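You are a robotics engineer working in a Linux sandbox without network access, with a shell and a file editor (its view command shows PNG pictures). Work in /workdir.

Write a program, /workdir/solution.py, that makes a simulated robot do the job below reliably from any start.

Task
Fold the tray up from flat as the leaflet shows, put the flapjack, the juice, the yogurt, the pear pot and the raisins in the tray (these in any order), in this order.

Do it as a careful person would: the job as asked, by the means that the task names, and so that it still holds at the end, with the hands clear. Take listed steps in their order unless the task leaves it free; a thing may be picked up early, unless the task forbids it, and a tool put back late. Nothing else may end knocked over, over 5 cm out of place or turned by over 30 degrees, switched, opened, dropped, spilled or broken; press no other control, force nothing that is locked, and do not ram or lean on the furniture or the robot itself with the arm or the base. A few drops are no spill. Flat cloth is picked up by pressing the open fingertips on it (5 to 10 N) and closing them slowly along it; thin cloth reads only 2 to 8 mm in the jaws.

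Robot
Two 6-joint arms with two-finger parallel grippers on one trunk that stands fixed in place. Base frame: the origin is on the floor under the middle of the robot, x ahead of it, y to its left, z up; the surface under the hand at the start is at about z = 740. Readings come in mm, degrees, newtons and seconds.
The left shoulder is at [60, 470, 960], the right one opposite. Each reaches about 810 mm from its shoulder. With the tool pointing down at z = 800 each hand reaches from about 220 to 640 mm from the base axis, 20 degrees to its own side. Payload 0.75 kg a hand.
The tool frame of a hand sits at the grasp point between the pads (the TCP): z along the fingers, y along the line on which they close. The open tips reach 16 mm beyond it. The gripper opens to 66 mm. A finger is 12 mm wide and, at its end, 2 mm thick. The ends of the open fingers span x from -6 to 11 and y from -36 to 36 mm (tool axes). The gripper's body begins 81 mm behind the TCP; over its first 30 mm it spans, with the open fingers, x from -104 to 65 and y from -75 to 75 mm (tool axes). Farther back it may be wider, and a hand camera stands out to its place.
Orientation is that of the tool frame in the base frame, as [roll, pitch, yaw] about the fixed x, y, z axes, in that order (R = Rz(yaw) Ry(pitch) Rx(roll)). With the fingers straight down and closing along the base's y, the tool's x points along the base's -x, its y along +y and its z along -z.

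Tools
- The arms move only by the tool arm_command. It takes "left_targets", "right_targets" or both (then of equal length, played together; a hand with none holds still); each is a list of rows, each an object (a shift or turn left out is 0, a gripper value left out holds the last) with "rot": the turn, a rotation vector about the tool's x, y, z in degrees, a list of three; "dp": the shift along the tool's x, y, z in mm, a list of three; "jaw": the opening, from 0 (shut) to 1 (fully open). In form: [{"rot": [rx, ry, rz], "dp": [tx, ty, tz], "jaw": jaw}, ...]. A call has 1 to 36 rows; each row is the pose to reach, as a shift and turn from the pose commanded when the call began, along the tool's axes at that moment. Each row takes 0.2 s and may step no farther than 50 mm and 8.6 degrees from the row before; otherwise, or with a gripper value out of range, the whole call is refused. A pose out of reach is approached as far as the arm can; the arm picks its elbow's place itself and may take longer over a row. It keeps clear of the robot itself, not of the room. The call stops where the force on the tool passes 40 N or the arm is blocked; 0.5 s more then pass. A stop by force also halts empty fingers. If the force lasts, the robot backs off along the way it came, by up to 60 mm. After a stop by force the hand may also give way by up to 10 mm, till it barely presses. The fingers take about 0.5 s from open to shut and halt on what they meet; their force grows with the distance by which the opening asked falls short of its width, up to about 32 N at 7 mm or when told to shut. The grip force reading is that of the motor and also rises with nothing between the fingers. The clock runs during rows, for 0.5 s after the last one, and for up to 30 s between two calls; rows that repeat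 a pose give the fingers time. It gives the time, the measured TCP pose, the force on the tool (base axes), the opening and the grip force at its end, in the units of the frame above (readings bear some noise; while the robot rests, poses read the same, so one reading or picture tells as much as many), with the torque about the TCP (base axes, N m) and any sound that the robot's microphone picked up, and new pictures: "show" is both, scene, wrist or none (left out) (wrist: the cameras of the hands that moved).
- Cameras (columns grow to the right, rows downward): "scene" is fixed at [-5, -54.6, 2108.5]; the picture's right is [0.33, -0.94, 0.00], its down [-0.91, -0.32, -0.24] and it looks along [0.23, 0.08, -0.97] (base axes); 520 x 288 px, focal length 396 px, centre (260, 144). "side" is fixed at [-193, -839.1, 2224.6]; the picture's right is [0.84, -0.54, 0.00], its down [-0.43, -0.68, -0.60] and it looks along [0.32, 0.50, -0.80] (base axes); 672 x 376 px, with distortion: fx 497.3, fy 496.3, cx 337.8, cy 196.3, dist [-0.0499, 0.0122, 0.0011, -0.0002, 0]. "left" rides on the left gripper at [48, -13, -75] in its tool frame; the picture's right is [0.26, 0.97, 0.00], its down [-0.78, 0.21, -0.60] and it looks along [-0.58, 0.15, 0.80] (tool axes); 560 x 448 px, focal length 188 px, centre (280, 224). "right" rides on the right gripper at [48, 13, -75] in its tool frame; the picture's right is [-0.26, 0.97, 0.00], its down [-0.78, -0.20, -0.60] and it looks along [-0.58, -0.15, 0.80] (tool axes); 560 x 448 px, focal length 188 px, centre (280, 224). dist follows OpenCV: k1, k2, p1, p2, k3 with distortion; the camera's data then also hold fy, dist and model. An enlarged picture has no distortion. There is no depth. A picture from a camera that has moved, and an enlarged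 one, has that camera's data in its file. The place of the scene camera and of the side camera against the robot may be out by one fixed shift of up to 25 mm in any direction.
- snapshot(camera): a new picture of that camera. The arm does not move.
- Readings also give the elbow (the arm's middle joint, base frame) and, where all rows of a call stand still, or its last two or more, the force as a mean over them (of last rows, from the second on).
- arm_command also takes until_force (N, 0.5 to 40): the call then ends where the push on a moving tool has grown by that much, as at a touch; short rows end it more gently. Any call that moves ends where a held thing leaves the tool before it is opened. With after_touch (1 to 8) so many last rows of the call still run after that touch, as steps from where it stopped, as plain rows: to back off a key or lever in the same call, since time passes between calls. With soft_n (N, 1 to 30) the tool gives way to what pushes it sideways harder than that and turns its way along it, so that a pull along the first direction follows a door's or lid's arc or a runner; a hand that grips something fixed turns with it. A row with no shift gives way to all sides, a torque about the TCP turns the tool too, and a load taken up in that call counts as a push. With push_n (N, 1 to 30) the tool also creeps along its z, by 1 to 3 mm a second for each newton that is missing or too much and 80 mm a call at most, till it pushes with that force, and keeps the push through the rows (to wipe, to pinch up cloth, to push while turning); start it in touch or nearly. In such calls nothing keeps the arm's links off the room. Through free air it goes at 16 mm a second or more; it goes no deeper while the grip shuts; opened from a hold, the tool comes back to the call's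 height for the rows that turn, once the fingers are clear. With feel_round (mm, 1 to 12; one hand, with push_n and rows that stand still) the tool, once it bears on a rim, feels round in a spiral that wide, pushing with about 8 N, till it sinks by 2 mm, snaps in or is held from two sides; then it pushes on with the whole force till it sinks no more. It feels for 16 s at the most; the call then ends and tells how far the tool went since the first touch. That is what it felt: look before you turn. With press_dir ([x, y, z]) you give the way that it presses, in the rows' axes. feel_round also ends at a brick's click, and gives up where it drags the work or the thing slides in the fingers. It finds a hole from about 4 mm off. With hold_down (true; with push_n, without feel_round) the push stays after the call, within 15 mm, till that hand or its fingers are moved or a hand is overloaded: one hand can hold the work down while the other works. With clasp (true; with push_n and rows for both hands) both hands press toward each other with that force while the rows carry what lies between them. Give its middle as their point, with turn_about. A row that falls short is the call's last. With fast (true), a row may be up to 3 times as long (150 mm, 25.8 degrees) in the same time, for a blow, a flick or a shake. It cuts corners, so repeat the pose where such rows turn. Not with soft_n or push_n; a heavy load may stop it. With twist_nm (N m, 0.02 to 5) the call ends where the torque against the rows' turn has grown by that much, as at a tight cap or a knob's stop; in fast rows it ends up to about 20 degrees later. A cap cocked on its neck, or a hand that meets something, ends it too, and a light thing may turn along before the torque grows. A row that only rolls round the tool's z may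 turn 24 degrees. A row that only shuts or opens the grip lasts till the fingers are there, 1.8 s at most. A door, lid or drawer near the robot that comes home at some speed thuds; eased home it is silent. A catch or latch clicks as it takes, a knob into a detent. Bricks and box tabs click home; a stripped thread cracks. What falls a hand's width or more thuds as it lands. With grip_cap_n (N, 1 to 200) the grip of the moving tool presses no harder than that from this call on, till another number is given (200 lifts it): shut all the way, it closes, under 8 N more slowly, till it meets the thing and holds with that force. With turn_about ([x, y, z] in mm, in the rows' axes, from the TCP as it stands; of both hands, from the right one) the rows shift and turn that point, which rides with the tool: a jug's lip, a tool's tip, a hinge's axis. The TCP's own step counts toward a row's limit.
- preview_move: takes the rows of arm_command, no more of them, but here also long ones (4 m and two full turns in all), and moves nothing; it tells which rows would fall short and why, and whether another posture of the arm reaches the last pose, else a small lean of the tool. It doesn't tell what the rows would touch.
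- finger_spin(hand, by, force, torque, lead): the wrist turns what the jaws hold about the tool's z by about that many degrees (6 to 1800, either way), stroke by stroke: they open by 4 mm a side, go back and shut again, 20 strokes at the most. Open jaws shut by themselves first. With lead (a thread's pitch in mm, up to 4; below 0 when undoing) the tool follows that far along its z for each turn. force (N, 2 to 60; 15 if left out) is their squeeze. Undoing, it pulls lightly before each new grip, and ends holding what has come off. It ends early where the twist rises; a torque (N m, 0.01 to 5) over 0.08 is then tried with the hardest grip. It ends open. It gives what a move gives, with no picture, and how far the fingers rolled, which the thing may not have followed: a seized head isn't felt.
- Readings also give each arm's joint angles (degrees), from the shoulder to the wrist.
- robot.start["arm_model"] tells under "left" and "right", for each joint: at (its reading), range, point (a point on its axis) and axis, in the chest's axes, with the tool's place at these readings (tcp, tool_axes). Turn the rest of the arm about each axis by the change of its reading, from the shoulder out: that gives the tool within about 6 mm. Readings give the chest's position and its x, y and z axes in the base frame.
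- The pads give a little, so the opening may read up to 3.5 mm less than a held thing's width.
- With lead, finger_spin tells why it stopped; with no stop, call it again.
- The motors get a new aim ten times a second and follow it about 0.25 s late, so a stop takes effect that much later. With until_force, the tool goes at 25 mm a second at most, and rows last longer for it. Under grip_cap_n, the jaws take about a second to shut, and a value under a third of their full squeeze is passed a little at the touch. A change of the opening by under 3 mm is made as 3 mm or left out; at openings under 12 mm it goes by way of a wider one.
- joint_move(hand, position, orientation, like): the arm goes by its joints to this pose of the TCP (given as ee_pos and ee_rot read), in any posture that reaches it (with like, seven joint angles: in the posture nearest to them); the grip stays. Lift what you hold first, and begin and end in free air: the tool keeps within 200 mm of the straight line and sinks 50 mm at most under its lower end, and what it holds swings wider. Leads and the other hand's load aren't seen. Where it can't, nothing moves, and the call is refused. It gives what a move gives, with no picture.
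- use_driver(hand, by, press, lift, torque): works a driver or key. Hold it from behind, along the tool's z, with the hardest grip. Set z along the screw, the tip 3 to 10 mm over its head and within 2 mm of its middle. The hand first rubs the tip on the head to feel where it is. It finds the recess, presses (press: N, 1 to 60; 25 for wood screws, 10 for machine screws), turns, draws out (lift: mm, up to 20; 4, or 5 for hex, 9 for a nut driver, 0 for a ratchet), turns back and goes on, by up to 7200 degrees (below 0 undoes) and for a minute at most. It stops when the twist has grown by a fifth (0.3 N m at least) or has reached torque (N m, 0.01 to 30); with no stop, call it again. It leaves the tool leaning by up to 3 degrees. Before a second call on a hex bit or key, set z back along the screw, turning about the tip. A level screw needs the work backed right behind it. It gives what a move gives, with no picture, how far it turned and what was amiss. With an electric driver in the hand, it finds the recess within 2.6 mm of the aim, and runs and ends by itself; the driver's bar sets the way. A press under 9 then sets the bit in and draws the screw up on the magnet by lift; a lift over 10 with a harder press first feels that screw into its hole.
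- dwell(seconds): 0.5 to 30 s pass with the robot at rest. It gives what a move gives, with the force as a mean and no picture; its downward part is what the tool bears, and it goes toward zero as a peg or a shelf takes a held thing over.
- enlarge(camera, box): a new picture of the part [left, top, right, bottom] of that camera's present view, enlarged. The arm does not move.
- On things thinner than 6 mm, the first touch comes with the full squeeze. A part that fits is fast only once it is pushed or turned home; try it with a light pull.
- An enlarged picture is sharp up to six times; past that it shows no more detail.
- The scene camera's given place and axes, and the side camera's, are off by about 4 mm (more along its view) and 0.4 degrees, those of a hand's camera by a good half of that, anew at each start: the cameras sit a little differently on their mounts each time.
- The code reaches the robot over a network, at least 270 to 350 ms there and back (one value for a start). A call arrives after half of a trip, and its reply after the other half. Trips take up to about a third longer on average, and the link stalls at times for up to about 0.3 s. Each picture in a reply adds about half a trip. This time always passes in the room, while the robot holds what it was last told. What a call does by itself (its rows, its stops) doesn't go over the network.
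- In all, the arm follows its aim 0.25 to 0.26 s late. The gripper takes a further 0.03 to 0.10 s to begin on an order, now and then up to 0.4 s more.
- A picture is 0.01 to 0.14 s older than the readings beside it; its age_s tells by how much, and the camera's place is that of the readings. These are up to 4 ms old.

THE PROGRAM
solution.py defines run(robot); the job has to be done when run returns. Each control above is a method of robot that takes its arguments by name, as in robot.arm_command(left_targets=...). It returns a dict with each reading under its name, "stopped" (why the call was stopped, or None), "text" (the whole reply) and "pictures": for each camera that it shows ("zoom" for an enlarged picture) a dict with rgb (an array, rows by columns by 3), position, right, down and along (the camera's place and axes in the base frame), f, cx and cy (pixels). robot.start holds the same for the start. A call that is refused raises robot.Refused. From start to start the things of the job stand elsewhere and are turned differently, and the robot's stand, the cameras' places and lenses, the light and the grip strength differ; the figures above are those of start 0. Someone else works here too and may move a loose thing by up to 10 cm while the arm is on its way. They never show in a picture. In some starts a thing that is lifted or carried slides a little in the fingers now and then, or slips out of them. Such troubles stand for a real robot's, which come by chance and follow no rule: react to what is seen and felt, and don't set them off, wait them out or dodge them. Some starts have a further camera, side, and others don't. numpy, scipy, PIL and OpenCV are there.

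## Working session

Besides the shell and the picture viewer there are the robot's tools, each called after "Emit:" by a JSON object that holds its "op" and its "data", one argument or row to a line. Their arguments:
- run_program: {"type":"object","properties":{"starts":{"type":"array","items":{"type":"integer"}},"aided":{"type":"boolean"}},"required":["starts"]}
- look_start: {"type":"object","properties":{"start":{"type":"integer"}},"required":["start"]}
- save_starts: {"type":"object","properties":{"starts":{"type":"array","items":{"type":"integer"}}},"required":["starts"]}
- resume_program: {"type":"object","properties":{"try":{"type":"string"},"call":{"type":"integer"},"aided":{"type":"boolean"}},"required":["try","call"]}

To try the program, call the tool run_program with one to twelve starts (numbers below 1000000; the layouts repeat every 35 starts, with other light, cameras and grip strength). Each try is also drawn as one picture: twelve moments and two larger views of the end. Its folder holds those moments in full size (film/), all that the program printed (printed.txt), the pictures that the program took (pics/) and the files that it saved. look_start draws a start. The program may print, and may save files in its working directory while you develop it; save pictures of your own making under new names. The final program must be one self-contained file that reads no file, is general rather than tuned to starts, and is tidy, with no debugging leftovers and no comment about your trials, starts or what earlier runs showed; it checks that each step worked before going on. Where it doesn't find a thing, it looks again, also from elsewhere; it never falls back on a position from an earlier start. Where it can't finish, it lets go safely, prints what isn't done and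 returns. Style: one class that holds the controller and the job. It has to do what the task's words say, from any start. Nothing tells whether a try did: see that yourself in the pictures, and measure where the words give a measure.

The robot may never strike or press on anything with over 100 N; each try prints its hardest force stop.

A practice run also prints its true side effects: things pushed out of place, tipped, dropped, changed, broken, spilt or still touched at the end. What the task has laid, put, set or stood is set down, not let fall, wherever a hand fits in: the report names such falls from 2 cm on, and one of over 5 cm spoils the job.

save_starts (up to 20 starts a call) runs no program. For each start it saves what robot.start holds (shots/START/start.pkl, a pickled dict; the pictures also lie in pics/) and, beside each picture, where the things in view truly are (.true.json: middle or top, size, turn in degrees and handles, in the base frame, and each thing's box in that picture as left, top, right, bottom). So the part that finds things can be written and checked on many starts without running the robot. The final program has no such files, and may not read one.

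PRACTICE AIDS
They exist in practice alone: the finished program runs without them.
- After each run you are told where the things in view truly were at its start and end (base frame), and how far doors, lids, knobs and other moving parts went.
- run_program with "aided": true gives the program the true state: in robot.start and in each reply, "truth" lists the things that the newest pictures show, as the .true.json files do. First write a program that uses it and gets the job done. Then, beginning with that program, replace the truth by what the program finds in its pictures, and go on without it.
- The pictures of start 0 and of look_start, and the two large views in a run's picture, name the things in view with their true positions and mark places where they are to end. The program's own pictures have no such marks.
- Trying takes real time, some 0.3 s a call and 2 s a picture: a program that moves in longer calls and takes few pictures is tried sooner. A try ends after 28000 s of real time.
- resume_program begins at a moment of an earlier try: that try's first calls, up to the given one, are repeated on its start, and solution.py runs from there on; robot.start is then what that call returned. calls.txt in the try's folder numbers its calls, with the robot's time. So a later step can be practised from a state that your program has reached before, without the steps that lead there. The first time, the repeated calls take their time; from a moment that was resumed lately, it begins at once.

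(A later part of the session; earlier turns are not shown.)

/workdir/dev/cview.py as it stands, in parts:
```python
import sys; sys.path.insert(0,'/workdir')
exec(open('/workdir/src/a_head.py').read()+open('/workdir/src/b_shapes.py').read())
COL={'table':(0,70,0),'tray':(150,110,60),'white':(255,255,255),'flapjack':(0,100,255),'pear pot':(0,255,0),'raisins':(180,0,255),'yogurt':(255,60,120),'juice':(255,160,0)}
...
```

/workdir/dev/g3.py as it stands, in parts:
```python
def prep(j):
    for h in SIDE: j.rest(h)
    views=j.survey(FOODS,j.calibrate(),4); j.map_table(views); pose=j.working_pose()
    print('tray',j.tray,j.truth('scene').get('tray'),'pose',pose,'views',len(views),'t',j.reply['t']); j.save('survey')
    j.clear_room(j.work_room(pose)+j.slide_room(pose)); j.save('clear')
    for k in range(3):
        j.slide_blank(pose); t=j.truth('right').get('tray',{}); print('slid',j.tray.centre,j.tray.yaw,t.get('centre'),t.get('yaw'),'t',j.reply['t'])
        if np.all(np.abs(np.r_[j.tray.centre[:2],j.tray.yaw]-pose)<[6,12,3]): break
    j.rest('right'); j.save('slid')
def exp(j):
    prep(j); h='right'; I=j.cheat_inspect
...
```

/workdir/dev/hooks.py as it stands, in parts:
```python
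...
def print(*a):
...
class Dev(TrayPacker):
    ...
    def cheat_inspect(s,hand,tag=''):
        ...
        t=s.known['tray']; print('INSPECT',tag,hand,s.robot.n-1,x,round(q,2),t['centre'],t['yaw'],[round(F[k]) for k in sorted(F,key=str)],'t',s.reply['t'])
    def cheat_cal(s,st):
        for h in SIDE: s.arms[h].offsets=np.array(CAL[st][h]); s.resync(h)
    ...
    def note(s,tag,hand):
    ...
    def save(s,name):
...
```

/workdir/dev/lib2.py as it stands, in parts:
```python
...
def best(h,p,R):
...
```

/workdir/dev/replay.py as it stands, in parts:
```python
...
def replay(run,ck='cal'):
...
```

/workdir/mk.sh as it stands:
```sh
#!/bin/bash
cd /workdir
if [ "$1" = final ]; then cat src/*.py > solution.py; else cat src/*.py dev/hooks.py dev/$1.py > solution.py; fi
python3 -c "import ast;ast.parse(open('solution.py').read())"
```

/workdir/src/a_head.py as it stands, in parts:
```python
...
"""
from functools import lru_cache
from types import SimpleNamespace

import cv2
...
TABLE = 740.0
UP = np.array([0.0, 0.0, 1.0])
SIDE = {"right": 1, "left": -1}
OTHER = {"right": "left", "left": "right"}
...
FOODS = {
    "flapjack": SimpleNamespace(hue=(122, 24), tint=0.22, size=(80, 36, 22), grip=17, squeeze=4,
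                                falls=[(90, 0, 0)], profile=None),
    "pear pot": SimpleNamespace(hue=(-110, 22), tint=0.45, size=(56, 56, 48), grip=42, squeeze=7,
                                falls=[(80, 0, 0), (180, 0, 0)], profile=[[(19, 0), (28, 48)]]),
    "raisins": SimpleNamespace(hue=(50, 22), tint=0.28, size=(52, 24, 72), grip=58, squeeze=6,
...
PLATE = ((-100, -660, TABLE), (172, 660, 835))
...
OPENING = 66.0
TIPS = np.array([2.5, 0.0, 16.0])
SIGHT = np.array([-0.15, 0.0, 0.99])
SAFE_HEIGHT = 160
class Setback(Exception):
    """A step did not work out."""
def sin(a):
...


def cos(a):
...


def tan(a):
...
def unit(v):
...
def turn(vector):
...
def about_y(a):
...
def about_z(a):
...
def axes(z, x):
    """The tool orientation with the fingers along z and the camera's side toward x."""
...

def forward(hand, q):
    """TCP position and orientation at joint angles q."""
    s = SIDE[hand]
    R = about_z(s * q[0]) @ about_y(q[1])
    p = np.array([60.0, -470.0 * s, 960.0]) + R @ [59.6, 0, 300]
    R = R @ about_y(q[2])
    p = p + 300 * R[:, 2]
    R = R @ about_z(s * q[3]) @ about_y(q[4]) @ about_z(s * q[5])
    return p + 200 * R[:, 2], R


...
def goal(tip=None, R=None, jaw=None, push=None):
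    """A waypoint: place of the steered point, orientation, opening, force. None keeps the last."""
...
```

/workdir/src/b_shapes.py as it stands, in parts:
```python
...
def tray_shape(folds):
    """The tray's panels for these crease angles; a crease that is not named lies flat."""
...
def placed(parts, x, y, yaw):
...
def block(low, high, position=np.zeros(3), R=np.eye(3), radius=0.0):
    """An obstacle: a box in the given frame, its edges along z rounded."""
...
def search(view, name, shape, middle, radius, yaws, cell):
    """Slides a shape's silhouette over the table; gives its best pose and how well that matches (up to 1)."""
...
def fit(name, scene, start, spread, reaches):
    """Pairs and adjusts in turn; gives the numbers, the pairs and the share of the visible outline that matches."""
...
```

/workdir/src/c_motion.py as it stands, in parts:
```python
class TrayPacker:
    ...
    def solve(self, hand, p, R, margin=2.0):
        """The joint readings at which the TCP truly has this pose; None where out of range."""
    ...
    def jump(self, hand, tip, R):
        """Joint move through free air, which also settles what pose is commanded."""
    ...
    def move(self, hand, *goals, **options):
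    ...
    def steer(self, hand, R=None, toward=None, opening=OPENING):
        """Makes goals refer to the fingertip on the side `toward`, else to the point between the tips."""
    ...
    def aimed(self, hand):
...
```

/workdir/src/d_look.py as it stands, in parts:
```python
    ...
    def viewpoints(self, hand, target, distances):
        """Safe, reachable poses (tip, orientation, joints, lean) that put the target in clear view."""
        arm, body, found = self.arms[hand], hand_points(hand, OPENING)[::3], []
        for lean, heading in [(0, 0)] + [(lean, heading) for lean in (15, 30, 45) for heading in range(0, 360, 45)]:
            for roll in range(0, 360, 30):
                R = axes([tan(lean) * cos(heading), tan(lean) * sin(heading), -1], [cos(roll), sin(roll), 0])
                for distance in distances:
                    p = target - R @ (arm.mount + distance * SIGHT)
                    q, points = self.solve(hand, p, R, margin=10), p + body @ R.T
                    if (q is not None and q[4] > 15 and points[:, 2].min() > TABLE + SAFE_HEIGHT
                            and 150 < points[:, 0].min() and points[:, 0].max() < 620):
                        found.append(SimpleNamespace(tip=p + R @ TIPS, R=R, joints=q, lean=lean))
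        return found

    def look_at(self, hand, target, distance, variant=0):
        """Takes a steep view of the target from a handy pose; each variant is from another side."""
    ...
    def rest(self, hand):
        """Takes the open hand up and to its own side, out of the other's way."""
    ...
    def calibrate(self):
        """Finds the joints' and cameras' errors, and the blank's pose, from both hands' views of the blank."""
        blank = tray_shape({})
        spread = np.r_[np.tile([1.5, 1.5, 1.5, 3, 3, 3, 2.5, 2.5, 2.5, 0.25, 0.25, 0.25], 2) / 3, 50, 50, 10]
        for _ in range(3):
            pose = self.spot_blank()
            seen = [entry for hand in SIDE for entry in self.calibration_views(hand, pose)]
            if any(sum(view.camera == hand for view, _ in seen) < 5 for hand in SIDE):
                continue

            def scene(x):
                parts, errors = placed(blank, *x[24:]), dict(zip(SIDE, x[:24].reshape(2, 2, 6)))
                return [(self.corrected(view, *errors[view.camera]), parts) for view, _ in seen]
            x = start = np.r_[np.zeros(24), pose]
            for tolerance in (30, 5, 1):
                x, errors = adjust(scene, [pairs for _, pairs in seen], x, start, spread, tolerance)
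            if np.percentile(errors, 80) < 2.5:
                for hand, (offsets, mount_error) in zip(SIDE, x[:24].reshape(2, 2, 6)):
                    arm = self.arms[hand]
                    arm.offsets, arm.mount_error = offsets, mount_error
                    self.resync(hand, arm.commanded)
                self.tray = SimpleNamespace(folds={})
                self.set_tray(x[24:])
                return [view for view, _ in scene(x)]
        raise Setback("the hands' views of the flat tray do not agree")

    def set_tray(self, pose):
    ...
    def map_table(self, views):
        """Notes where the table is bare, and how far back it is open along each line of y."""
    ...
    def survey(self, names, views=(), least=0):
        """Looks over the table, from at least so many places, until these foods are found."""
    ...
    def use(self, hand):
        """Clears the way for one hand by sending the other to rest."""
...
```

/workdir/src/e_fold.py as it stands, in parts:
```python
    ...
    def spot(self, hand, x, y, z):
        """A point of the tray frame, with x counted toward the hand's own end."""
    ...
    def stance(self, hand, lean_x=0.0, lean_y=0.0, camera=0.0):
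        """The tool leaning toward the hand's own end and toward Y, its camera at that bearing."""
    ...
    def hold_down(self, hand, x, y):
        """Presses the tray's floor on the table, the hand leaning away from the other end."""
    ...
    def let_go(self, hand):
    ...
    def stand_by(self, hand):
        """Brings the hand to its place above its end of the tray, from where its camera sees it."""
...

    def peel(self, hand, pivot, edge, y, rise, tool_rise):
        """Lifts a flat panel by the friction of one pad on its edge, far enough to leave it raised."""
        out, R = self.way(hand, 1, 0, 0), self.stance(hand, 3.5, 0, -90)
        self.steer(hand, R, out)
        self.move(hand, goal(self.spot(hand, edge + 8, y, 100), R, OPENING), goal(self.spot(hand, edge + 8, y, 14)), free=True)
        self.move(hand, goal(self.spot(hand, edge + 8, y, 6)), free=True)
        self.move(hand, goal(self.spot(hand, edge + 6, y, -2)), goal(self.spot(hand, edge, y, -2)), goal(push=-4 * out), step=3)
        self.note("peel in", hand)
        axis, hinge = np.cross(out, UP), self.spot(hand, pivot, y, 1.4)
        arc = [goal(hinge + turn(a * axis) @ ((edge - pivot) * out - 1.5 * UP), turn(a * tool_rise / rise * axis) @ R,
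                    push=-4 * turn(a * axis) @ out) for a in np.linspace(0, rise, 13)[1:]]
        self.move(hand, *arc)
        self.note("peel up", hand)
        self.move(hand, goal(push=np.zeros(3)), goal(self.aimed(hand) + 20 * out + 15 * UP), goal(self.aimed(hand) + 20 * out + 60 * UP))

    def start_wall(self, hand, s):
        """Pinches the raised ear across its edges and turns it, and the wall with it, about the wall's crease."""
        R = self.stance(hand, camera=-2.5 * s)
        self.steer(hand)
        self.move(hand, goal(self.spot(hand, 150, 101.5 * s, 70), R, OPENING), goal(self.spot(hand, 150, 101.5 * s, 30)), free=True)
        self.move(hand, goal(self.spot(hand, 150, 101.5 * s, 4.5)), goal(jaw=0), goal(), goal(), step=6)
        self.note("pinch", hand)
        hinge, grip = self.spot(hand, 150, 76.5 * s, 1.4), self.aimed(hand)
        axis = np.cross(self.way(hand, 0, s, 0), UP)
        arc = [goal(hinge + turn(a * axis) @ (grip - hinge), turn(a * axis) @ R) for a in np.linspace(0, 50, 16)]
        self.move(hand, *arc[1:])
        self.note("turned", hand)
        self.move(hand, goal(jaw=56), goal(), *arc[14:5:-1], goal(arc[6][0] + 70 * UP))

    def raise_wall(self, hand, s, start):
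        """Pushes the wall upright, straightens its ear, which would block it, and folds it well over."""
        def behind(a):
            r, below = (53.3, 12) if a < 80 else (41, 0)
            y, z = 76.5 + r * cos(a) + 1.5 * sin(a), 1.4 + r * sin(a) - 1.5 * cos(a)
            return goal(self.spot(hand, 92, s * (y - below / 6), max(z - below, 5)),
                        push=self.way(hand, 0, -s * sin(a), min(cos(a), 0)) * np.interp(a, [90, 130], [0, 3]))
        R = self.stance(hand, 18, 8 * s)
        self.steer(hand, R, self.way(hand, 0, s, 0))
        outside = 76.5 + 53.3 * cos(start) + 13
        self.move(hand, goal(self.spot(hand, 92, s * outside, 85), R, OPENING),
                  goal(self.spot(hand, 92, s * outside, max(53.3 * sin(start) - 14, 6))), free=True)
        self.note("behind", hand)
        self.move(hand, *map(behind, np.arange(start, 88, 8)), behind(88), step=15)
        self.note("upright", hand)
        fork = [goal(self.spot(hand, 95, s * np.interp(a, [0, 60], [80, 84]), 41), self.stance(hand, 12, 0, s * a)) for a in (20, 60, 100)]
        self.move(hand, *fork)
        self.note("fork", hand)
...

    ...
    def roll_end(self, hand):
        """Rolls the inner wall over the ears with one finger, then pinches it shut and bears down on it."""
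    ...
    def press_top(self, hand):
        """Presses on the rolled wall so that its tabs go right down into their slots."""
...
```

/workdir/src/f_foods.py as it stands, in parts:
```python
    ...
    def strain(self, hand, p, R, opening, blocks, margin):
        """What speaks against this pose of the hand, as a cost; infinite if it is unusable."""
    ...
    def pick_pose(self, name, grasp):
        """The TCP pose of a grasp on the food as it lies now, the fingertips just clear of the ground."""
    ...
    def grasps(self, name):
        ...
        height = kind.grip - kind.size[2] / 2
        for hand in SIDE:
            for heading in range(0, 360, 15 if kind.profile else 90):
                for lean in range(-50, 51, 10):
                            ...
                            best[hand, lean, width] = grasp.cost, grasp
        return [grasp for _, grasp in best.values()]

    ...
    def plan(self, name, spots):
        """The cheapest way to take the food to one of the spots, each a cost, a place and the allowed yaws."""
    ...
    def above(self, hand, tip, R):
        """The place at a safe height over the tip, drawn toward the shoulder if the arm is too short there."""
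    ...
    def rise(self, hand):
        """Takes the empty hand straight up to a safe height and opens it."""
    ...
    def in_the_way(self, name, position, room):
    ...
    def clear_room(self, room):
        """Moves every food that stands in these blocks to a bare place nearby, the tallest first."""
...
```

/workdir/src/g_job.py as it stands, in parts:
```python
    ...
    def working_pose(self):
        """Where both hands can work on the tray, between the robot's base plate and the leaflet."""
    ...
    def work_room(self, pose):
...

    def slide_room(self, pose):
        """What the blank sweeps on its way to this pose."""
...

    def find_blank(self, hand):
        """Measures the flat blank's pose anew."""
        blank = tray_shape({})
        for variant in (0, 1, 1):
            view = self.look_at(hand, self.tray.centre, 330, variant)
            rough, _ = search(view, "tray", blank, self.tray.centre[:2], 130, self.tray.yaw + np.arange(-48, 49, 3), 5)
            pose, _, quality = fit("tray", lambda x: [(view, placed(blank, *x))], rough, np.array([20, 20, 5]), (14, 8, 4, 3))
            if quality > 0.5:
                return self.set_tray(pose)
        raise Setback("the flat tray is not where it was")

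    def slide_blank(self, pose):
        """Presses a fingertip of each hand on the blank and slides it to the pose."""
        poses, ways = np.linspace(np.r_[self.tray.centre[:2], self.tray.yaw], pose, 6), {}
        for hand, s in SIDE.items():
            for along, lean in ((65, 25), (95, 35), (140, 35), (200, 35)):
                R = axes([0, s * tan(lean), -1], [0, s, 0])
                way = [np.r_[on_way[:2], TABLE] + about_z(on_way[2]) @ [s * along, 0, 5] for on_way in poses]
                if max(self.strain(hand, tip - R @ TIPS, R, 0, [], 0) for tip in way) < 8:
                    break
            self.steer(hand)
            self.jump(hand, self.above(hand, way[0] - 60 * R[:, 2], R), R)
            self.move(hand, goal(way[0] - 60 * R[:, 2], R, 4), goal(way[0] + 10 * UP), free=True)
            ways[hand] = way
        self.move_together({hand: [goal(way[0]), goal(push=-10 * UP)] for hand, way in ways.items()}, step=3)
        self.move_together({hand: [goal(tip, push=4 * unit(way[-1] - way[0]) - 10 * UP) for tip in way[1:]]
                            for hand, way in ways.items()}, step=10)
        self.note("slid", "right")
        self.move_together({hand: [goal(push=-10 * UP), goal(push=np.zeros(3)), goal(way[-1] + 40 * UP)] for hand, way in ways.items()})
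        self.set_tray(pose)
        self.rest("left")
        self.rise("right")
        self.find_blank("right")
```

```bash
cd /workdir && cp -r src /workdir/dev/src_bak_047 && python3 - <<'EOF'
import re
g=open('src/g_job.py').read()
head=g[:g.index('    def slide_room')]
new='''    def find_blank(self, hand):
        """Measures the flat blank's pose anew."""
        blank = tray_shape({})
        for variant in (0, 1, 1):
            view = self.look_at(hand, self.tray.centre, 330, variant)
            rough, _ = search(view, "tray", blank, self.tray.centre[:2], 160, self.tray.yaw + np.arange(-60, 61, 3), 5)
            pose, _, quality = fit("tray", lambda x: [(view, placed(blank, *x))], rough, np.array([20, 20, 5]), (14, 8, 4, 3))
            if quality > 0.5:
                return self.set_tray(pose)
        raise Setback("the flat tray is not where it was")

    def blank_moves(self, pose):
        """Ways to bring the blank nearer to the pose: the poses it passes, where the fingertips go on it and their force.

        It is turned by pushing the edge of an end flap, and slid by pressing on its floor.
        """
        now = np.r_[self.tray.centre[:2], self.tray.yaw]
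        off, moves = pose - now, []
        for hand, e in SIDE.items():
            if abs(off[2]) > 4:
                pivot = np.array([-80.0 * e, 0, 0])
                poses = [now + (about_z(now[2]) - about_z(now[2] + a)) @ pivot + a * UP for a in np.linspace(-3 * np.sign(off[2]), off[2], 8)]
                moves.append((hand, poses, [207 * e, -77 * e * np.sign(off[2]), 0], 9))
            elif abs(off[0]) > 7 or abs(off[1]) > 15:
                moves += [(hand, np.linspace(now, np.r_[pose[:2], now[2]], 8), [x * e, 0, 3], 14) for x in (20, 70)]
        return moves

    def place_blank(self):
        """Brings the blank to the working pose, moving foods out of its way and out of the working room."""
        pose = self.working_pose()
        for _ in range(10):
            self.clear_room(self.work_room(pose))
            options = []
            for hand, poses, contact, force in self.blank_moves(pose):
                way = [placed([np.array(contact)], *on_way)[0] for on_way in poses]
                for lean, R in orientations((12, 24)):
                    cost = max(self.strain(hand, tip - R @ TIPS, R, 0, [block(*PLATE)], 20) for tip in (way[0], way[-1]))
                    options.append((cost + lean + 0.1 * np.linalg.norm((poses[-1] - pose)[:2]), hand, poses, way, R, force))
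            if not options:
                return
            cost, hand, poses, way, R, force = min(options, key=lambda option: option[0])
            if cost == np.inf:
                break
            swept = [block((-x, -y, 0), (x, y, 200), np.r_[on_way[:2], TABLE], about_z(on_way[2]))
                     for on_way in poses for x, y in ((195, 140), (240, 90))]
            self.clear_room(self.work_room(pose) + swept + [block((-90, -90, 0), (90, 90, 200), tip, radius=90) for tip in way])
            self.drag(hand, way, R, force)
            self.set_tray(poses[-1])
            self.find_blank(hand)
        raise Setback("the flat tray cannot be brought between the hands")

    def drag(self, hand, way, R, force):
        """Presses the shut fingertips down at the start of the way and draws them along it."""
        self.use(hand)
        self.rise(hand)
        self.jump(hand, self.above(hand, way[0], R), R)
        self.move(hand, goal(way[0] + 70 * UP, R, 3), goal(way[0] + 12 * UP), free=True)
        self.move(hand, goal(way[0]), goal(push=-force * UP), step=3)
        self.move(hand, *(goal(b, push=force * (0.5 * unit(b - a) - UP)) for a, b in zip(way, way[1:])), step=10)
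        self.note("dragged", hand)
        self.rise(hand)
'''
open('src/g_job.py','w').write(head+new)

a=open('src/a_head.py').read()
a=a.replace('''def forward(hand, q):''','''def orientations(leans):
    """The tool pointing down, or leaning every way by these angles, at every roll; each with its lean."""
    return [(lean, axes([tan(lean) * cos(heading), tan(lean) * sin(heading), -1], [cos(roll), sin(roll), 0]))
            for lean, heading in [(0, 0)] + [(lean, heading) for lean in leans for heading in range(0, 360, 45)]
            for roll in range(0, 360, 30)]


def forward(hand, q):''')
open('src/a_head.py','w').write(a)

d=open('src/d_look.py').read()
old=d[d.index('        for lean, heading in [(0, 0)]'):d.index('        return found\n')]
d=d.replace(old,'''        for lean, R in orientations((15, 30, 45)):
            for away in distances:
                p = target - R @ (arm.mount + away * SIGHT)
                q, points = self.solve(hand, p, R, margin=10), p + body @ R.T
                if (q is not None and q[4] > 15 and points[:, 2].min() > TABLE + SAFE_HEIGHT
                        and 150 < points[:, 0].min() and points[:, 0].max() < 620):
                    found.append(SimpleNamespace(tip=p + R @ TIPS, R=R, joints=q, lean=lean))
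''')
d=d.replace("self.tray = SimpleNamespace(folds={})","self.tray = SimpleNamespace(folds={}, locked=set())")
open('src/d_look.py','w').write(d)

f=open('src/f_foods.py').read()
old=f[f.index('        for hand in SIDE:\n            for heading'):f.index('        return [grasp for _, grasp')]
f=f.replace(old,'''        for hand, heading, lean in product(SIDE, range(0, 360, 15 if kind.profile else 90), range(-50, 51, 10)):
            width = kind.size[heading % 180 == 0]
            for slack, surcharge in ((24, 0), (12, 30)):
                grasp = SimpleNamespace(hand=hand, width=width, opening=min(width + slack, OPENING),
                                        R=about_z(heading) @ axes(-UP, [-1, 0, 0]) @ about_y(lean),
                                        height=height if food.R[2, 2] > 0.9 else min(height, 8))
                p, R = self.pick_pose(name, grasp)
                grasp.cost = surcharge + 0.5 * abs(lean) + 0.8 * (width - kind.size[1]) + 0.03 * abs(p[1] + 470 * SIDE[hand])
                rival = best.get((hand, lean, width), (np.inf,))[0]
                if grasp.cost < rival and width < OPENING - 8 and R[2, 2] < -cos(55) and abs(R[2, 1]) < 0.1:
                    grasp.cost += self.strain(hand, p, R, grasp.opening, blocks, 16)
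                    if grasp.cost < rival:
                        best[hand, lean, width] = grasp.cost, grasp
''')
open('src/f_foods.py','w').write(f)
a=open('src/a_head.py').read()
a=a.replace("from functools import lru_cache\n","from functools import lru_cache\nfrom itertools import product\n")
open('src/a_head.py','w').write(a)

e=open('src/e_fold.py').read()
old=e[e.index('    def peel('):e.index('    def start_wall')]
e=e.replace(old,'''    def peel(self, hand, pivot, edge, y, rise, tool_rise):
        """Lifts a flat panel by the friction of one pad on its edge, far enough to leave it raised."""
        out, R = self.way(hand, 1, 0, 0), self.stance(hand, 3.5, 0, -90)
        self.steer(hand, R, out)
        self.move(hand, goal(self.spot(hand, edge + 8, y, 100), R, OPENING), goal(self.spot(hand, edge + 8, y, 14)), free=True)
        self.move(hand, goal(self.spot(hand, edge + 6, y, 0)), goal(push=-6 * UP),
                  goal(self.spot(hand, edge, y, 0), push=-6 * UP - 4 * out), goal(push=-5 * UP - 7 * out), goal(), step=3)
        self.note("peel in", hand)
        axis, hinge = np.cross(out, UP), self.spot(hand, pivot, y, 1.4)
        arc = [goal(hinge + turn(a * axis) @ ((edge - pivot) * out - 1.5 * UP), turn(a * tool_rise / rise * axis) @ R,
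                    push=-6 * turn(a * axis) @ out) for a in np.linspace(0, rise, 13)]
        self.move(hand, *arc)
        self.note("peel up", hand)
        self.move(hand, goal(push=np.zeros(3)), goal(self.aimed(hand) + 20 * out + 15 * UP), goal(self.aimed(hand) + 20 * out + 60 * UP))

    def lift_ear(self, hand, s):
        self.peel(hand, 110, 182.5, 97 * s, 45, 30)

    def lift_flap(self, hand):
        self.peel(hand, 169.7, 224.5, 0, 65, 18)

''')
e=e.replace("def raise_wall(self, hand, s, start):","def raise_wall(self, hand, s):").replace('''        R = self.stance(hand, 18, 8 * s)
''','''        R, start = self.stance(hand, 18, 8 * s), self.tray.folds["wall", s]
''')
e+='''
    def next_fold(self):
        """The step that the leaflet asks for next: where the tray is held down, the method and its arguments."""
        def angle(*crease):
            return self.tray.folds.get(crease, 0)
        for s in (1, -1):
            if angle("wall", s) < 70:
                step = self.raise_wall if angle("wall", s) > 12 else self.start_wall if angle("ear", "right", s) > 8 else self.lift_ear
                return (5, -20 * s), step, ("right", s)
        ends = [hand for hand in SIDE if hand not in self.tray.locked]
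        for hand, s in product(ends, (1, -1)):
            if angle("ear", hand, s) < 50:
                return (5, 20) if hand == "right" else (30, 0), self.fold_ear, (hand, s)
        hand = ends[-1]
        step = self.lock_end if angle("outer", hand) > 25 else self.raise_end if angle("top", hand) + angle("inner", hand) > 12 else self.lift_flap
        return (30, 0), step, (hand,)

    def lock_end(self, hand):
        self.roll_end(hand)
        self.inspect(hand)
        self.press_top(hand)
        self.inspect(hand)
        if self.tray.folds["outer", hand] > 80 and self.tray.folds["top", hand] + self.tray.folds["inner", hand] > 170:
            self.tray.locked.add(hand)

    def fold_tray(self):
        """One hand holds the tray down; the other does the next step and looks what has come of it."""
        holding = None
        for _ in range(36):
            if len(self.tray.locked) == 2:
                break
            place, step, arguments = self.next_fold()
            hand = arguments[0]
            try:
                if holding != (OTHER[hand], place):
                    if holding:
                        self.let_go(holding[0])
                    holding = OTHER[hand], place
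                    self.stand_by(hand)
                    self.hold_down(OTHER[hand], *place)
                else:
                    print("STEP", step.__name__, arguments)
                    step(*arguments)
            except Setback as setback:
                print("SETBACK", setback)
                self.rise(hand)
                self.stand_by(hand)
                self.let_go(OTHER[hand])
                holding = None
            self.inspect(hand)
        if holding:
            self.let_go(holding[0])
'''
open('src/e_fold.py','w').write(e)

h=open('dev/hooks.py').read()
h=h.replace("    def cheat_cal(","    def inspect(s,hand): s.cheat_inspect(hand)\n    def find_blank(s,hand):\n        want=np.r_[s.tray.centre[:2],s.tray.yaw]; super().find_blank(hand); t={t['name']:t for t in s.robot.log[-1][3].get('truth',[])}.get('tray',{}); print('BLANK',hand,'meant',want,'seen',s.tray.centre[:2],round(s.tray.yaw,1),t.get('centre'),t.get('yaw'),'t',s.reply['t'])\n    def cheat_cal(")
open('dev/hooks.py','w').write(h)
open('dev/g4.py','w').write('''def prep(j):
    for h in SIDE: j.rest(h)
    views=j.survey(FOODS,j.calibrate(),4); j.map_table(views); pose=j.working_pose()
    print('tray',j.tray,'pose',pose,'views',len(views),'t',j.reply['t']); j.save('survey')
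    j.place_blank()
    for h in SIDE: j.rest(h)
    j.save('slid')
def exp(j):
    prep(j); j.fold_tray(); j.save('folded')
''')
EOF
cat dev/fake.py dev/f5.py; ./mk.sh g4; cat > /tmp/u1.py <<'EOF'
exec(open('/workdir/dev/replay.py').read())
j,V,T=replay('047_start15','survey')
pose=j.working_pose(); room=j.work_room(pose); name='raisins'
spots = sorted(((0.04 * np.linalg.norm(place - j.foods[name].position), place, None) for place in j.bare if place[0] < 540 and not j.in_the_way(name, place, room)), key=lambda spot: spot[0])
t=time.time(); p=j.plan(name,spots[:60:2]); print(time.time()-t,p.cost,p.grasp.opening,p.grasp.R[2,2],j.foods[name].position)
EOF
python3 /tmp/u1.py
```

```text
import os,sys; os.environ['FAKE']='1'
import numpy as np, pickle
sys.path.insert(0,'/workdir'); os.chdir('/tmp')
import solution as S
from scipy.spatial.transform import Rotation
class Fake:
    class Refused(Exception): pass
    def __init__(s):
        s.start=pickle.load(open('/workdir/shots/31/start.pkl','rb')); s.st=dict(s.start); s.st['text']=''
        s.T=[dict(name='tray',centre=[float(os.environ.get('X',395)),float(os.environ.get('Y',-45)),741],yaw=float(os.environ.get('A',-90)),tilt=0)]; s.start['truth']=s.T; s.t=0
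    def put(s,h,p,R): s.st[h+'_ee_pos']=list(p); s.st[h+'_ee_rot']=list(Rotation.from_matrix(R).as_euler('xyz',degrees=True))
    def joint_move(s,hand,position,orientation,like): s.put(hand,position,Rotation.from_euler('xyz',orientation,degrees=True).as_matrix()); s.cmd=getattr(s,'cmd',{}); s.cmd[hand]=(np.array(position),Rotation.from_euler('xyz',orientation,degrees=True).as_matrix()); s.t+=3; return dict(s.st)
    def arm_command(s,**kw):
        for h in('left','right'):
            if h+'_targets' in kw:
                r=kw[h+'_targets'][-1]; p,R=s.cmd[h]; s.cmd[h]=(p+R@r['dp'],R@S.turn(r['rot'])); s.put(h,*s.cmd[h]); n=len(kw[h+'_targets'])
        s.t+=.2*n+.9; return dict(s.st)
    def dwell(s,seconds): s.t+=seconds; return dict(s.st)
    def snapshot(s,camera): return dict(truth=s.T,pictures=s.start['pictures'],text='')
    def enlarge(s,**k): return {}
S.Dev.quiet=True; f=Fake(); S.run(f); print('time',f.t)
def exp(j):
    j.cheat_cal(31); j.cheat_tray(); h='right'
    j.stand_by(h)
    for s in (1,-1):
        j.hold_down('left',5,-20*s)
        j.peel(h,110,182.5,97*s,45,30); j.start_wall(h,s); j.raise_wall(h,s,20); j.stand_by(h)
        if s==1: j.let_go('left')
    for s in (1,-1): j.fold_ear(h,s)
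    j.stand_by(h); j.let_go('left'); j.hold_down('right',30,0); h='left'
    for s in (1,-1): j.fold_ear(h,s)
    j.peel(h,169.7,224.5,0,65,18); j.raise_end(h); j.roll_end(h); j.press_top(h)
    j.stand_by(h); j.let_go('right'); j.hold_down('left',30,0); h='right'
    j.peel(h,169.7,224.5,0,65,18); j.raise_end(h); j.roll_end(h); j.press_top(h)
2.1434953212738037 117.00923379597093 36 -0.766044443118978 [202.9 178.7 776. ]
```

Emit:
{"op": "run_program", "data": {
  "starts": [27,23,15],
  "aided": true
}}

```text
start 27: the program ran to its end; ended at 1344 s after 763 calls; force stops 0; side effects: none; picture: runs/048_start27/film.png
truly, at the start (base frame, mm): tray middle [409.0, -243.0, 741.0], turned -57.0 degrees; flapjack middle [380.0, -602.0, 751.0], turned 102.0 degrees; tray inside top [413.0, -241.0, 743.0], turned -57.0 degrees; juice middle [230.0, 170.0, 792.0], turned -96.0 degrees; yogurt middle [260.0, -460.0, 783.0], turned -173.0 degrees; pear pot middle [370.0, -457.0, 764.0], turned 58.0 degrees; raisins middle [356.0, 271.0, 776.0], turned 121.0 degrees; tray left inner wall middle [301.0, -75.0, 741.0], turned to 0.0 degrees (shut 90.0, open 0.0); tray left wall top middle [317.0, -100.0, 741.0], turned to 0.0 degrees (shut 90.0, open 0.0); tray left outer wall middle [333.0, -125.0, 741.0], turned to 0.0 degrees (shut 90.0, open 0.0); tray left back ear middle [416.0, -66.0, 741.0], turned to 0.0 degrees (shut 90.0, open 0.0); tray left front ear middle [245.0, -177.0, 741.0], turned to 0.0 degrees (shut 90.0, open 0.0); tray front wall middle [323.0, -299.0, 741.0], turned to 0.0 degrees (shut 90.0, open 0.0); tray right front ear middle [402.0, -419.0, 741.0], turned to 0.0 degrees (shut 90.0, open 0.0); tray back wall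 middle [496.0, -187.0, 741.0], turned to 0.0 degrees (shut 90.0, open 0.0); tray right outer wall middle [485.0, -360.0, 741.0], turned to 0.0 degrees (shut 90.0, open 0.0)
truly, at the end (base frame, mm): tray middle [388.0, -47.0, 741.0], turned -86.0 degrees; flapjack middle [380.0, -602.0, 751.0], turned 102.0 degrees; tray inside top [392.0, -46.0, 743.0], turned -86.0 degrees; juice middle [285.0, 381.0, 792.0], turned -80.0 degrees; yogurt middle [266.0, -538.0, 783.0], turned -173.0 degrees; pear pot middle [508.0, -598.0, 764.0], turned 59.0 degrees; raisins middle [285.0, 259.0, 776.0], turned 106.0 degrees; tray left inner wall middle [379.0, 81.0, 803.0], turned to 66.7 degrees (shut 90.0, open 0.0); tray left wall top middle [377.0, 102.0, 785.0], turned to 29.7 degrees (shut 90.0, open 0.0); tray right inner wall middle [403.0, -245.0, 742.0], turned to -0.0 degrees (shut 90.0, open 0.0); tray left outer wall middle [378.0, 84.0, 762.0], turned to 49.1 degrees (shut 90.0, open 0.0); tray right wall top middle [401.0, -216.0, 742.0], turned to 0.5 degrees (shut 90.0, open 0.0); tray right back ear middle [443.0, -160.0, 771.0], turned to 78.6 degrees (shut 90.0, open 0.0); tray left back ear middle [426.0, 72.0, 771.0], turned to 80.7 degrees (shut 90.0, open 0.0); tray right front ear middle [353.0, -166.0, 769.0], turned to 78.8 degrees (shut 90.0, open 0.0); tray left front ear middle [336.0, 63.0, 769.0], turned to 84.7 degrees (shut 90.0, open 0.0)
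truly, parts that move: tray left inner wall turns from 90 (shut) to 0 (open) degrees: 0 at the start, 0 to 116 on the way, 66.7 at the end; tray left wall top turns from 90 (shut) to 0 (open) degrees: 0 at the start, 0 to 64.5 on the way, 29.7 at the end; tray left outer wall turns from 90 (shut) to 0 (open) degrees: 0 at the start, 0 to 90.5 on the way, 49.1 at the end; tray left back ear turns from 90 (shut) to 0 (open) degrees: 0 at the start, -6.1 to 140.1 on the way, 80.7 at the end; tray left front ear turns from 90 (shut) to 0 (open) degrees: 0 at the start, -13.5 to 143.4 on the way, 84.7 at the end; tray front wall turns from 90 (shut) to 0 (open) degrees: 0 at the start, 0 to 147 on the way, 86.7 at the end; tray right front ear turns from 90 (shut) to 0 (open) degrees: 0 at the start, -32.5 to 140 on the way, 78.8 at the end; tray back wall turns from 90 (shut) to 0 (open) degrees: 0 at the start, 0 to 137.5 on the way, 82 at the end

start 23: the program ran to its end; ended at 118 s after 75 calls; force stops 0; side effects: none; picture: runs/048_start23/film.png
truly, at the start (base frame, mm): tray middle [402.0, -79.0, 741.0], turned 139.0 degrees; flapjack middle [542.0, -415.0, 751.0], turned 174.0 degrees; tray inside top [399.0, -82.0, 743.0], turned 139.0 degrees; juice middle [473.0, 291.0, 792.0], turned -93.0 degrees; yogurt middle [330.0, -370.0, 783.0], turned -162.0 degrees; pear pot middle [334.0, -514.0, 764.0], turned -144.0 degrees; raisins middle [327.0, 307.0, 776.0], turned 113.0 degrees; tray right outer wall middle [296.0, 12.0, 741.0], turned to 0.0 degrees (shut 90.0, open 0.0); tray right front ear middle [360.0, 92.0, 741.0], turned to 0.0 degrees (shut 90.0, open 0.0); tray right wall top middle [274.0, 32.0, 741.0], turned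 to 0.0 degrees (shut 90.0, open 0.0); tray right inner wall middle [251.0, 51.0, 741.0], turned to 0.0 degrees (shut 90.0, open 0.0); tray front wall middle [470.0, -1.0, 741.0], turned to 0.0 degrees (shut 90.0, open 0.0); tray left back ear middle [445.0, -251.0, 741.0], turned to 0.0 degrees (shut 90.0, open 0.0); tray right back ear middle [226.0, -62.0, 741.0], turned to 0.0 degrees (shut 90.0, open 0.0); tray back wall middle [335.0, -158.0, 741.0], turned to 0.0 degrees (shut 90.0, open 0.0); tray left outer wall middle [508.0, -171.0, 741.0], turned to 0.0 degrees (shut 90.0, open 0.0)
truly, at the end (base frame, mm): tray middle [402.0, -79.0, 741.0], turned 139.0 degrees; flapjack middle [542.0, -415.0, 751.0], turned 174.0 degrees; tray inside top [399.0, -82.0, 743.0], turned 139.0 degrees; juice middle [485.0, 371.0, 792.0], turned -92.0 degrees; yogurt middle [305.0, -367.0, 783.0], turned -169.0 degrees; pear pot middle [334.0, -514.0, 764.0], turned -144.0 degrees; raisins middle [327.0, 307.0, 776.0], turned 113.0 degrees; tray left back ear middle [445.0, -251.0, 741.0], turned to 0.0 degrees (shut 90.0, open 0.0); tray back wall middle [335.0, -158.0, 741.0], turned to 0.0 degrees (shut 90.0, open 0.0); tray right back ear middle [226.0, -62.0, 741.0], turned to 0.0 degrees (shut 90.0, open 0.0); tray left outer wall middle [508.0, -171.0, 741.0], turned to 0.0 degrees (shut 90.0, open 0.0); tray left wall top middle [531.0, -191.0, 741.0], turned to 0.0 degrees (shut 90.0, open 0.0); tray left inner wall middle [553.0, -210.0, 741.0], turned to 0.0 degrees (shut 90.0, open 0.0); tray right outer wall middle [296.0, 12.0, 741.0], turned to 0.0 degrees (shut 90.0, open 0.0); tray right front ear middle [360.0, 92.0, 741.0], turned to 0.0 degrees (shut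 90.0, open 0.0); tray right wall top middle [274.0, 32.0, 741.0], turned to 0.0 degrees (shut 90.0, open 0.0)
truly, parts that move: tray right outer wall turns from 90 (shut) to 0 (open) degrees: 0 at the start, 0 to 0 on the way, 0 at the end; tray right front ear turns from 90 (shut) to 0 (open) degrees: 0 at the start, 0 to 0 on the way, 0 at the end; tray right wall top turns from 90 (shut) to 0 (open) degrees: 0 at the start, 0 to 0 on the way, 0 at the end; tray right inner wall turns from 90 (shut) to 0 (open) degrees: 0 at the start, 0 to 0 on the way, 0 at the end; tray front wall turns from 90 (shut) to 0 (open) degrees: 0 at the start, 0 to 0 on the way, 0 at the end; tray left back ear turns from 90 (shut) to 0 (open) degrees: 0 at the start, 0 to 0 on the way, 0 at the end; tray right back ear turns from 90 (shut) to 0 (open) degrees: 0 at the start, 0 to 0 on the way, 0 at the end; tray back wall turns from 90 (shut) to 0 (open) degrees: 0 at the start, 0 to 0 on the way, 0 at the end
SETBACK a move ended early: stopped in row 8 (right hand): the held thing left the tool; the commanded pose is now the measured one

start 15: the program ran to its end; ended at 272 s after 195 calls; force stops 0; side effects: none; picture: runs/048_start15/film.png
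truly, at the start (base frame, mm): tray middle [326.0, -91.0, 741.0], turned -94.0 degrees; flapjack middle [516.0, -149.0, 751.0], turned -21.0 degrees; tray inside top [330.0, -92.0, 743.0], turned -94.0 degrees; juice middle [393.0, 282.0, 792.0], turned -75.0 degrees; yogurt middle [266.0, -418.0, 783.0], turned -125.0 degrees; pear pot middle [388.0, -432.0, 764.0], turned -44.0 degrees; raisins middle [208.0, 176.0, 776.0], turned -131.0 degrees; tray left wall top middle [337.0, 78.0, 741.0], turned to 0.0 degrees (shut 90.0, open 0.0); tray left outer wall middle [335.0, 48.0, 741.0], turned to 0.0 degrees (shut 90.0, open 0.0); tray left inner wall middle [338.0, 107.0, 741.0], turned to 0.0 degrees (shut 90.0, open 0.0); tray left back ear middle [436.0, 46.0, 741.0], turned to 0.0 degrees (shut 90.0, open 0.0); tray left front ear middle [233.0, 59.0, 741.0], turned to 0.0 degrees (shut 90.0, open 0.0); tray back wall middle [429.0, -98.0, 741.0], turned to 0.0 degrees (shut 90.0, open 0.0); tray front wall middle [223.0, -85.0, 741.0], turned to 0.0 degrees (shut 90.0, open 0.0); tray right back ear middle [418.0, -242.0, 741.0], turned to 0.0 degrees (shut 90.0, open 0.0); tray right inner wall middle [313.0, -290.0, 741.0], turned to 0.0 degrees (shut 90.0, open 0.0)
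truly, at the end (base frame, mm): tray middle [326.0, -91.0, 741.0], turned -94.0 degrees; flapjack middle [516.0, -149.0, 751.0], turned -21.0 degrees; tray inside top [330.0, -92.0, 743.0], turned -94.0 degrees; juice middle [385.0, 377.0, 792.0], turned -74.0 degrees; yogurt middle [266.0, -418.0, 783.0], turned -125.0 degrees; pear pot middle [388.0, -432.0, 764.0], turned -44.0 degrees; raisins middle [208.0, 176.0, 776.0], turned -131.0 degrees; tray left inner wall middle [338.0, 107.0, 741.0], turned to 0.0 degrees (shut 90.0, open 0.0); tray left wall top middle [337.0, 78.0, 741.0], turned to 0.0 degrees (shut 90.0, open 0.0); tray left front ear middle [233.0, 59.0, 741.0], turned to 0.0 degrees (shut 90.0, open 0.0); tray left outer wall middle [335.0, 48.0, 741.0], turned to 0.0 degrees (shut 90.0, open 0.0); tray right inner wall middle [313.0, -290.0, 741.0], turned to 0.0 degrees (shut 90.0, open 0.0); tray left back ear middle [436.0, 46.0, 741.0], turned to 0.0 degrees (shut 90.0, open 0.0); tray right wall top middle [315.0, -261.0, 741.0], turned to 0.0 degrees (shut 90.0, open 0.0); tray right outer wall middle [317.0, -231.0, 741.0], turned to 0.0 degrees (shut 90.0, open 0.0); tray right back ear middle [418.0, -242.0, 741.0], turned to 0.0 degrees (shut 90.0, open 0.0)
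truly, parts that move: tray left wall top turns from 90 (shut) to 0 (open) degrees: 0 at the start, 0 to 0 on the way, 0 at the end; tray left outer wall turns from 90 (shut) to 0 (open) degrees: 0 at the start, 0 to 0 on the way, 0 at the end; tray left inner wall turns from 90 (shut) to 0 (open) degrees: 0 at the start, 0 to 0 on the way, 0 at the end; tray left back ear turns from 90 (shut) to 0 (open) degrees: 0 at the start, 0 to 0 on the way, 0 at the end; tray left front ear turns from 90 (shut) to 0 (open) degrees: 0 at the start, 0 to 0 on the way, 0 at the end; tray back wall turns from 90 (shut) to 0 (open) degrees: 0 at the start, 0 to 0 on the way, 0 at the end; tray front wall turns from 90 (shut) to 0 (open) degrees: 0 at the start, 0 to 0 on the way, 0 at the end; tray right back ear turns from 90 (shut) to 0 (open) degrees: 0 at the start, 0 to 0 on the way, 0 at the end
SETBACK the raisins does not stay in one place
```

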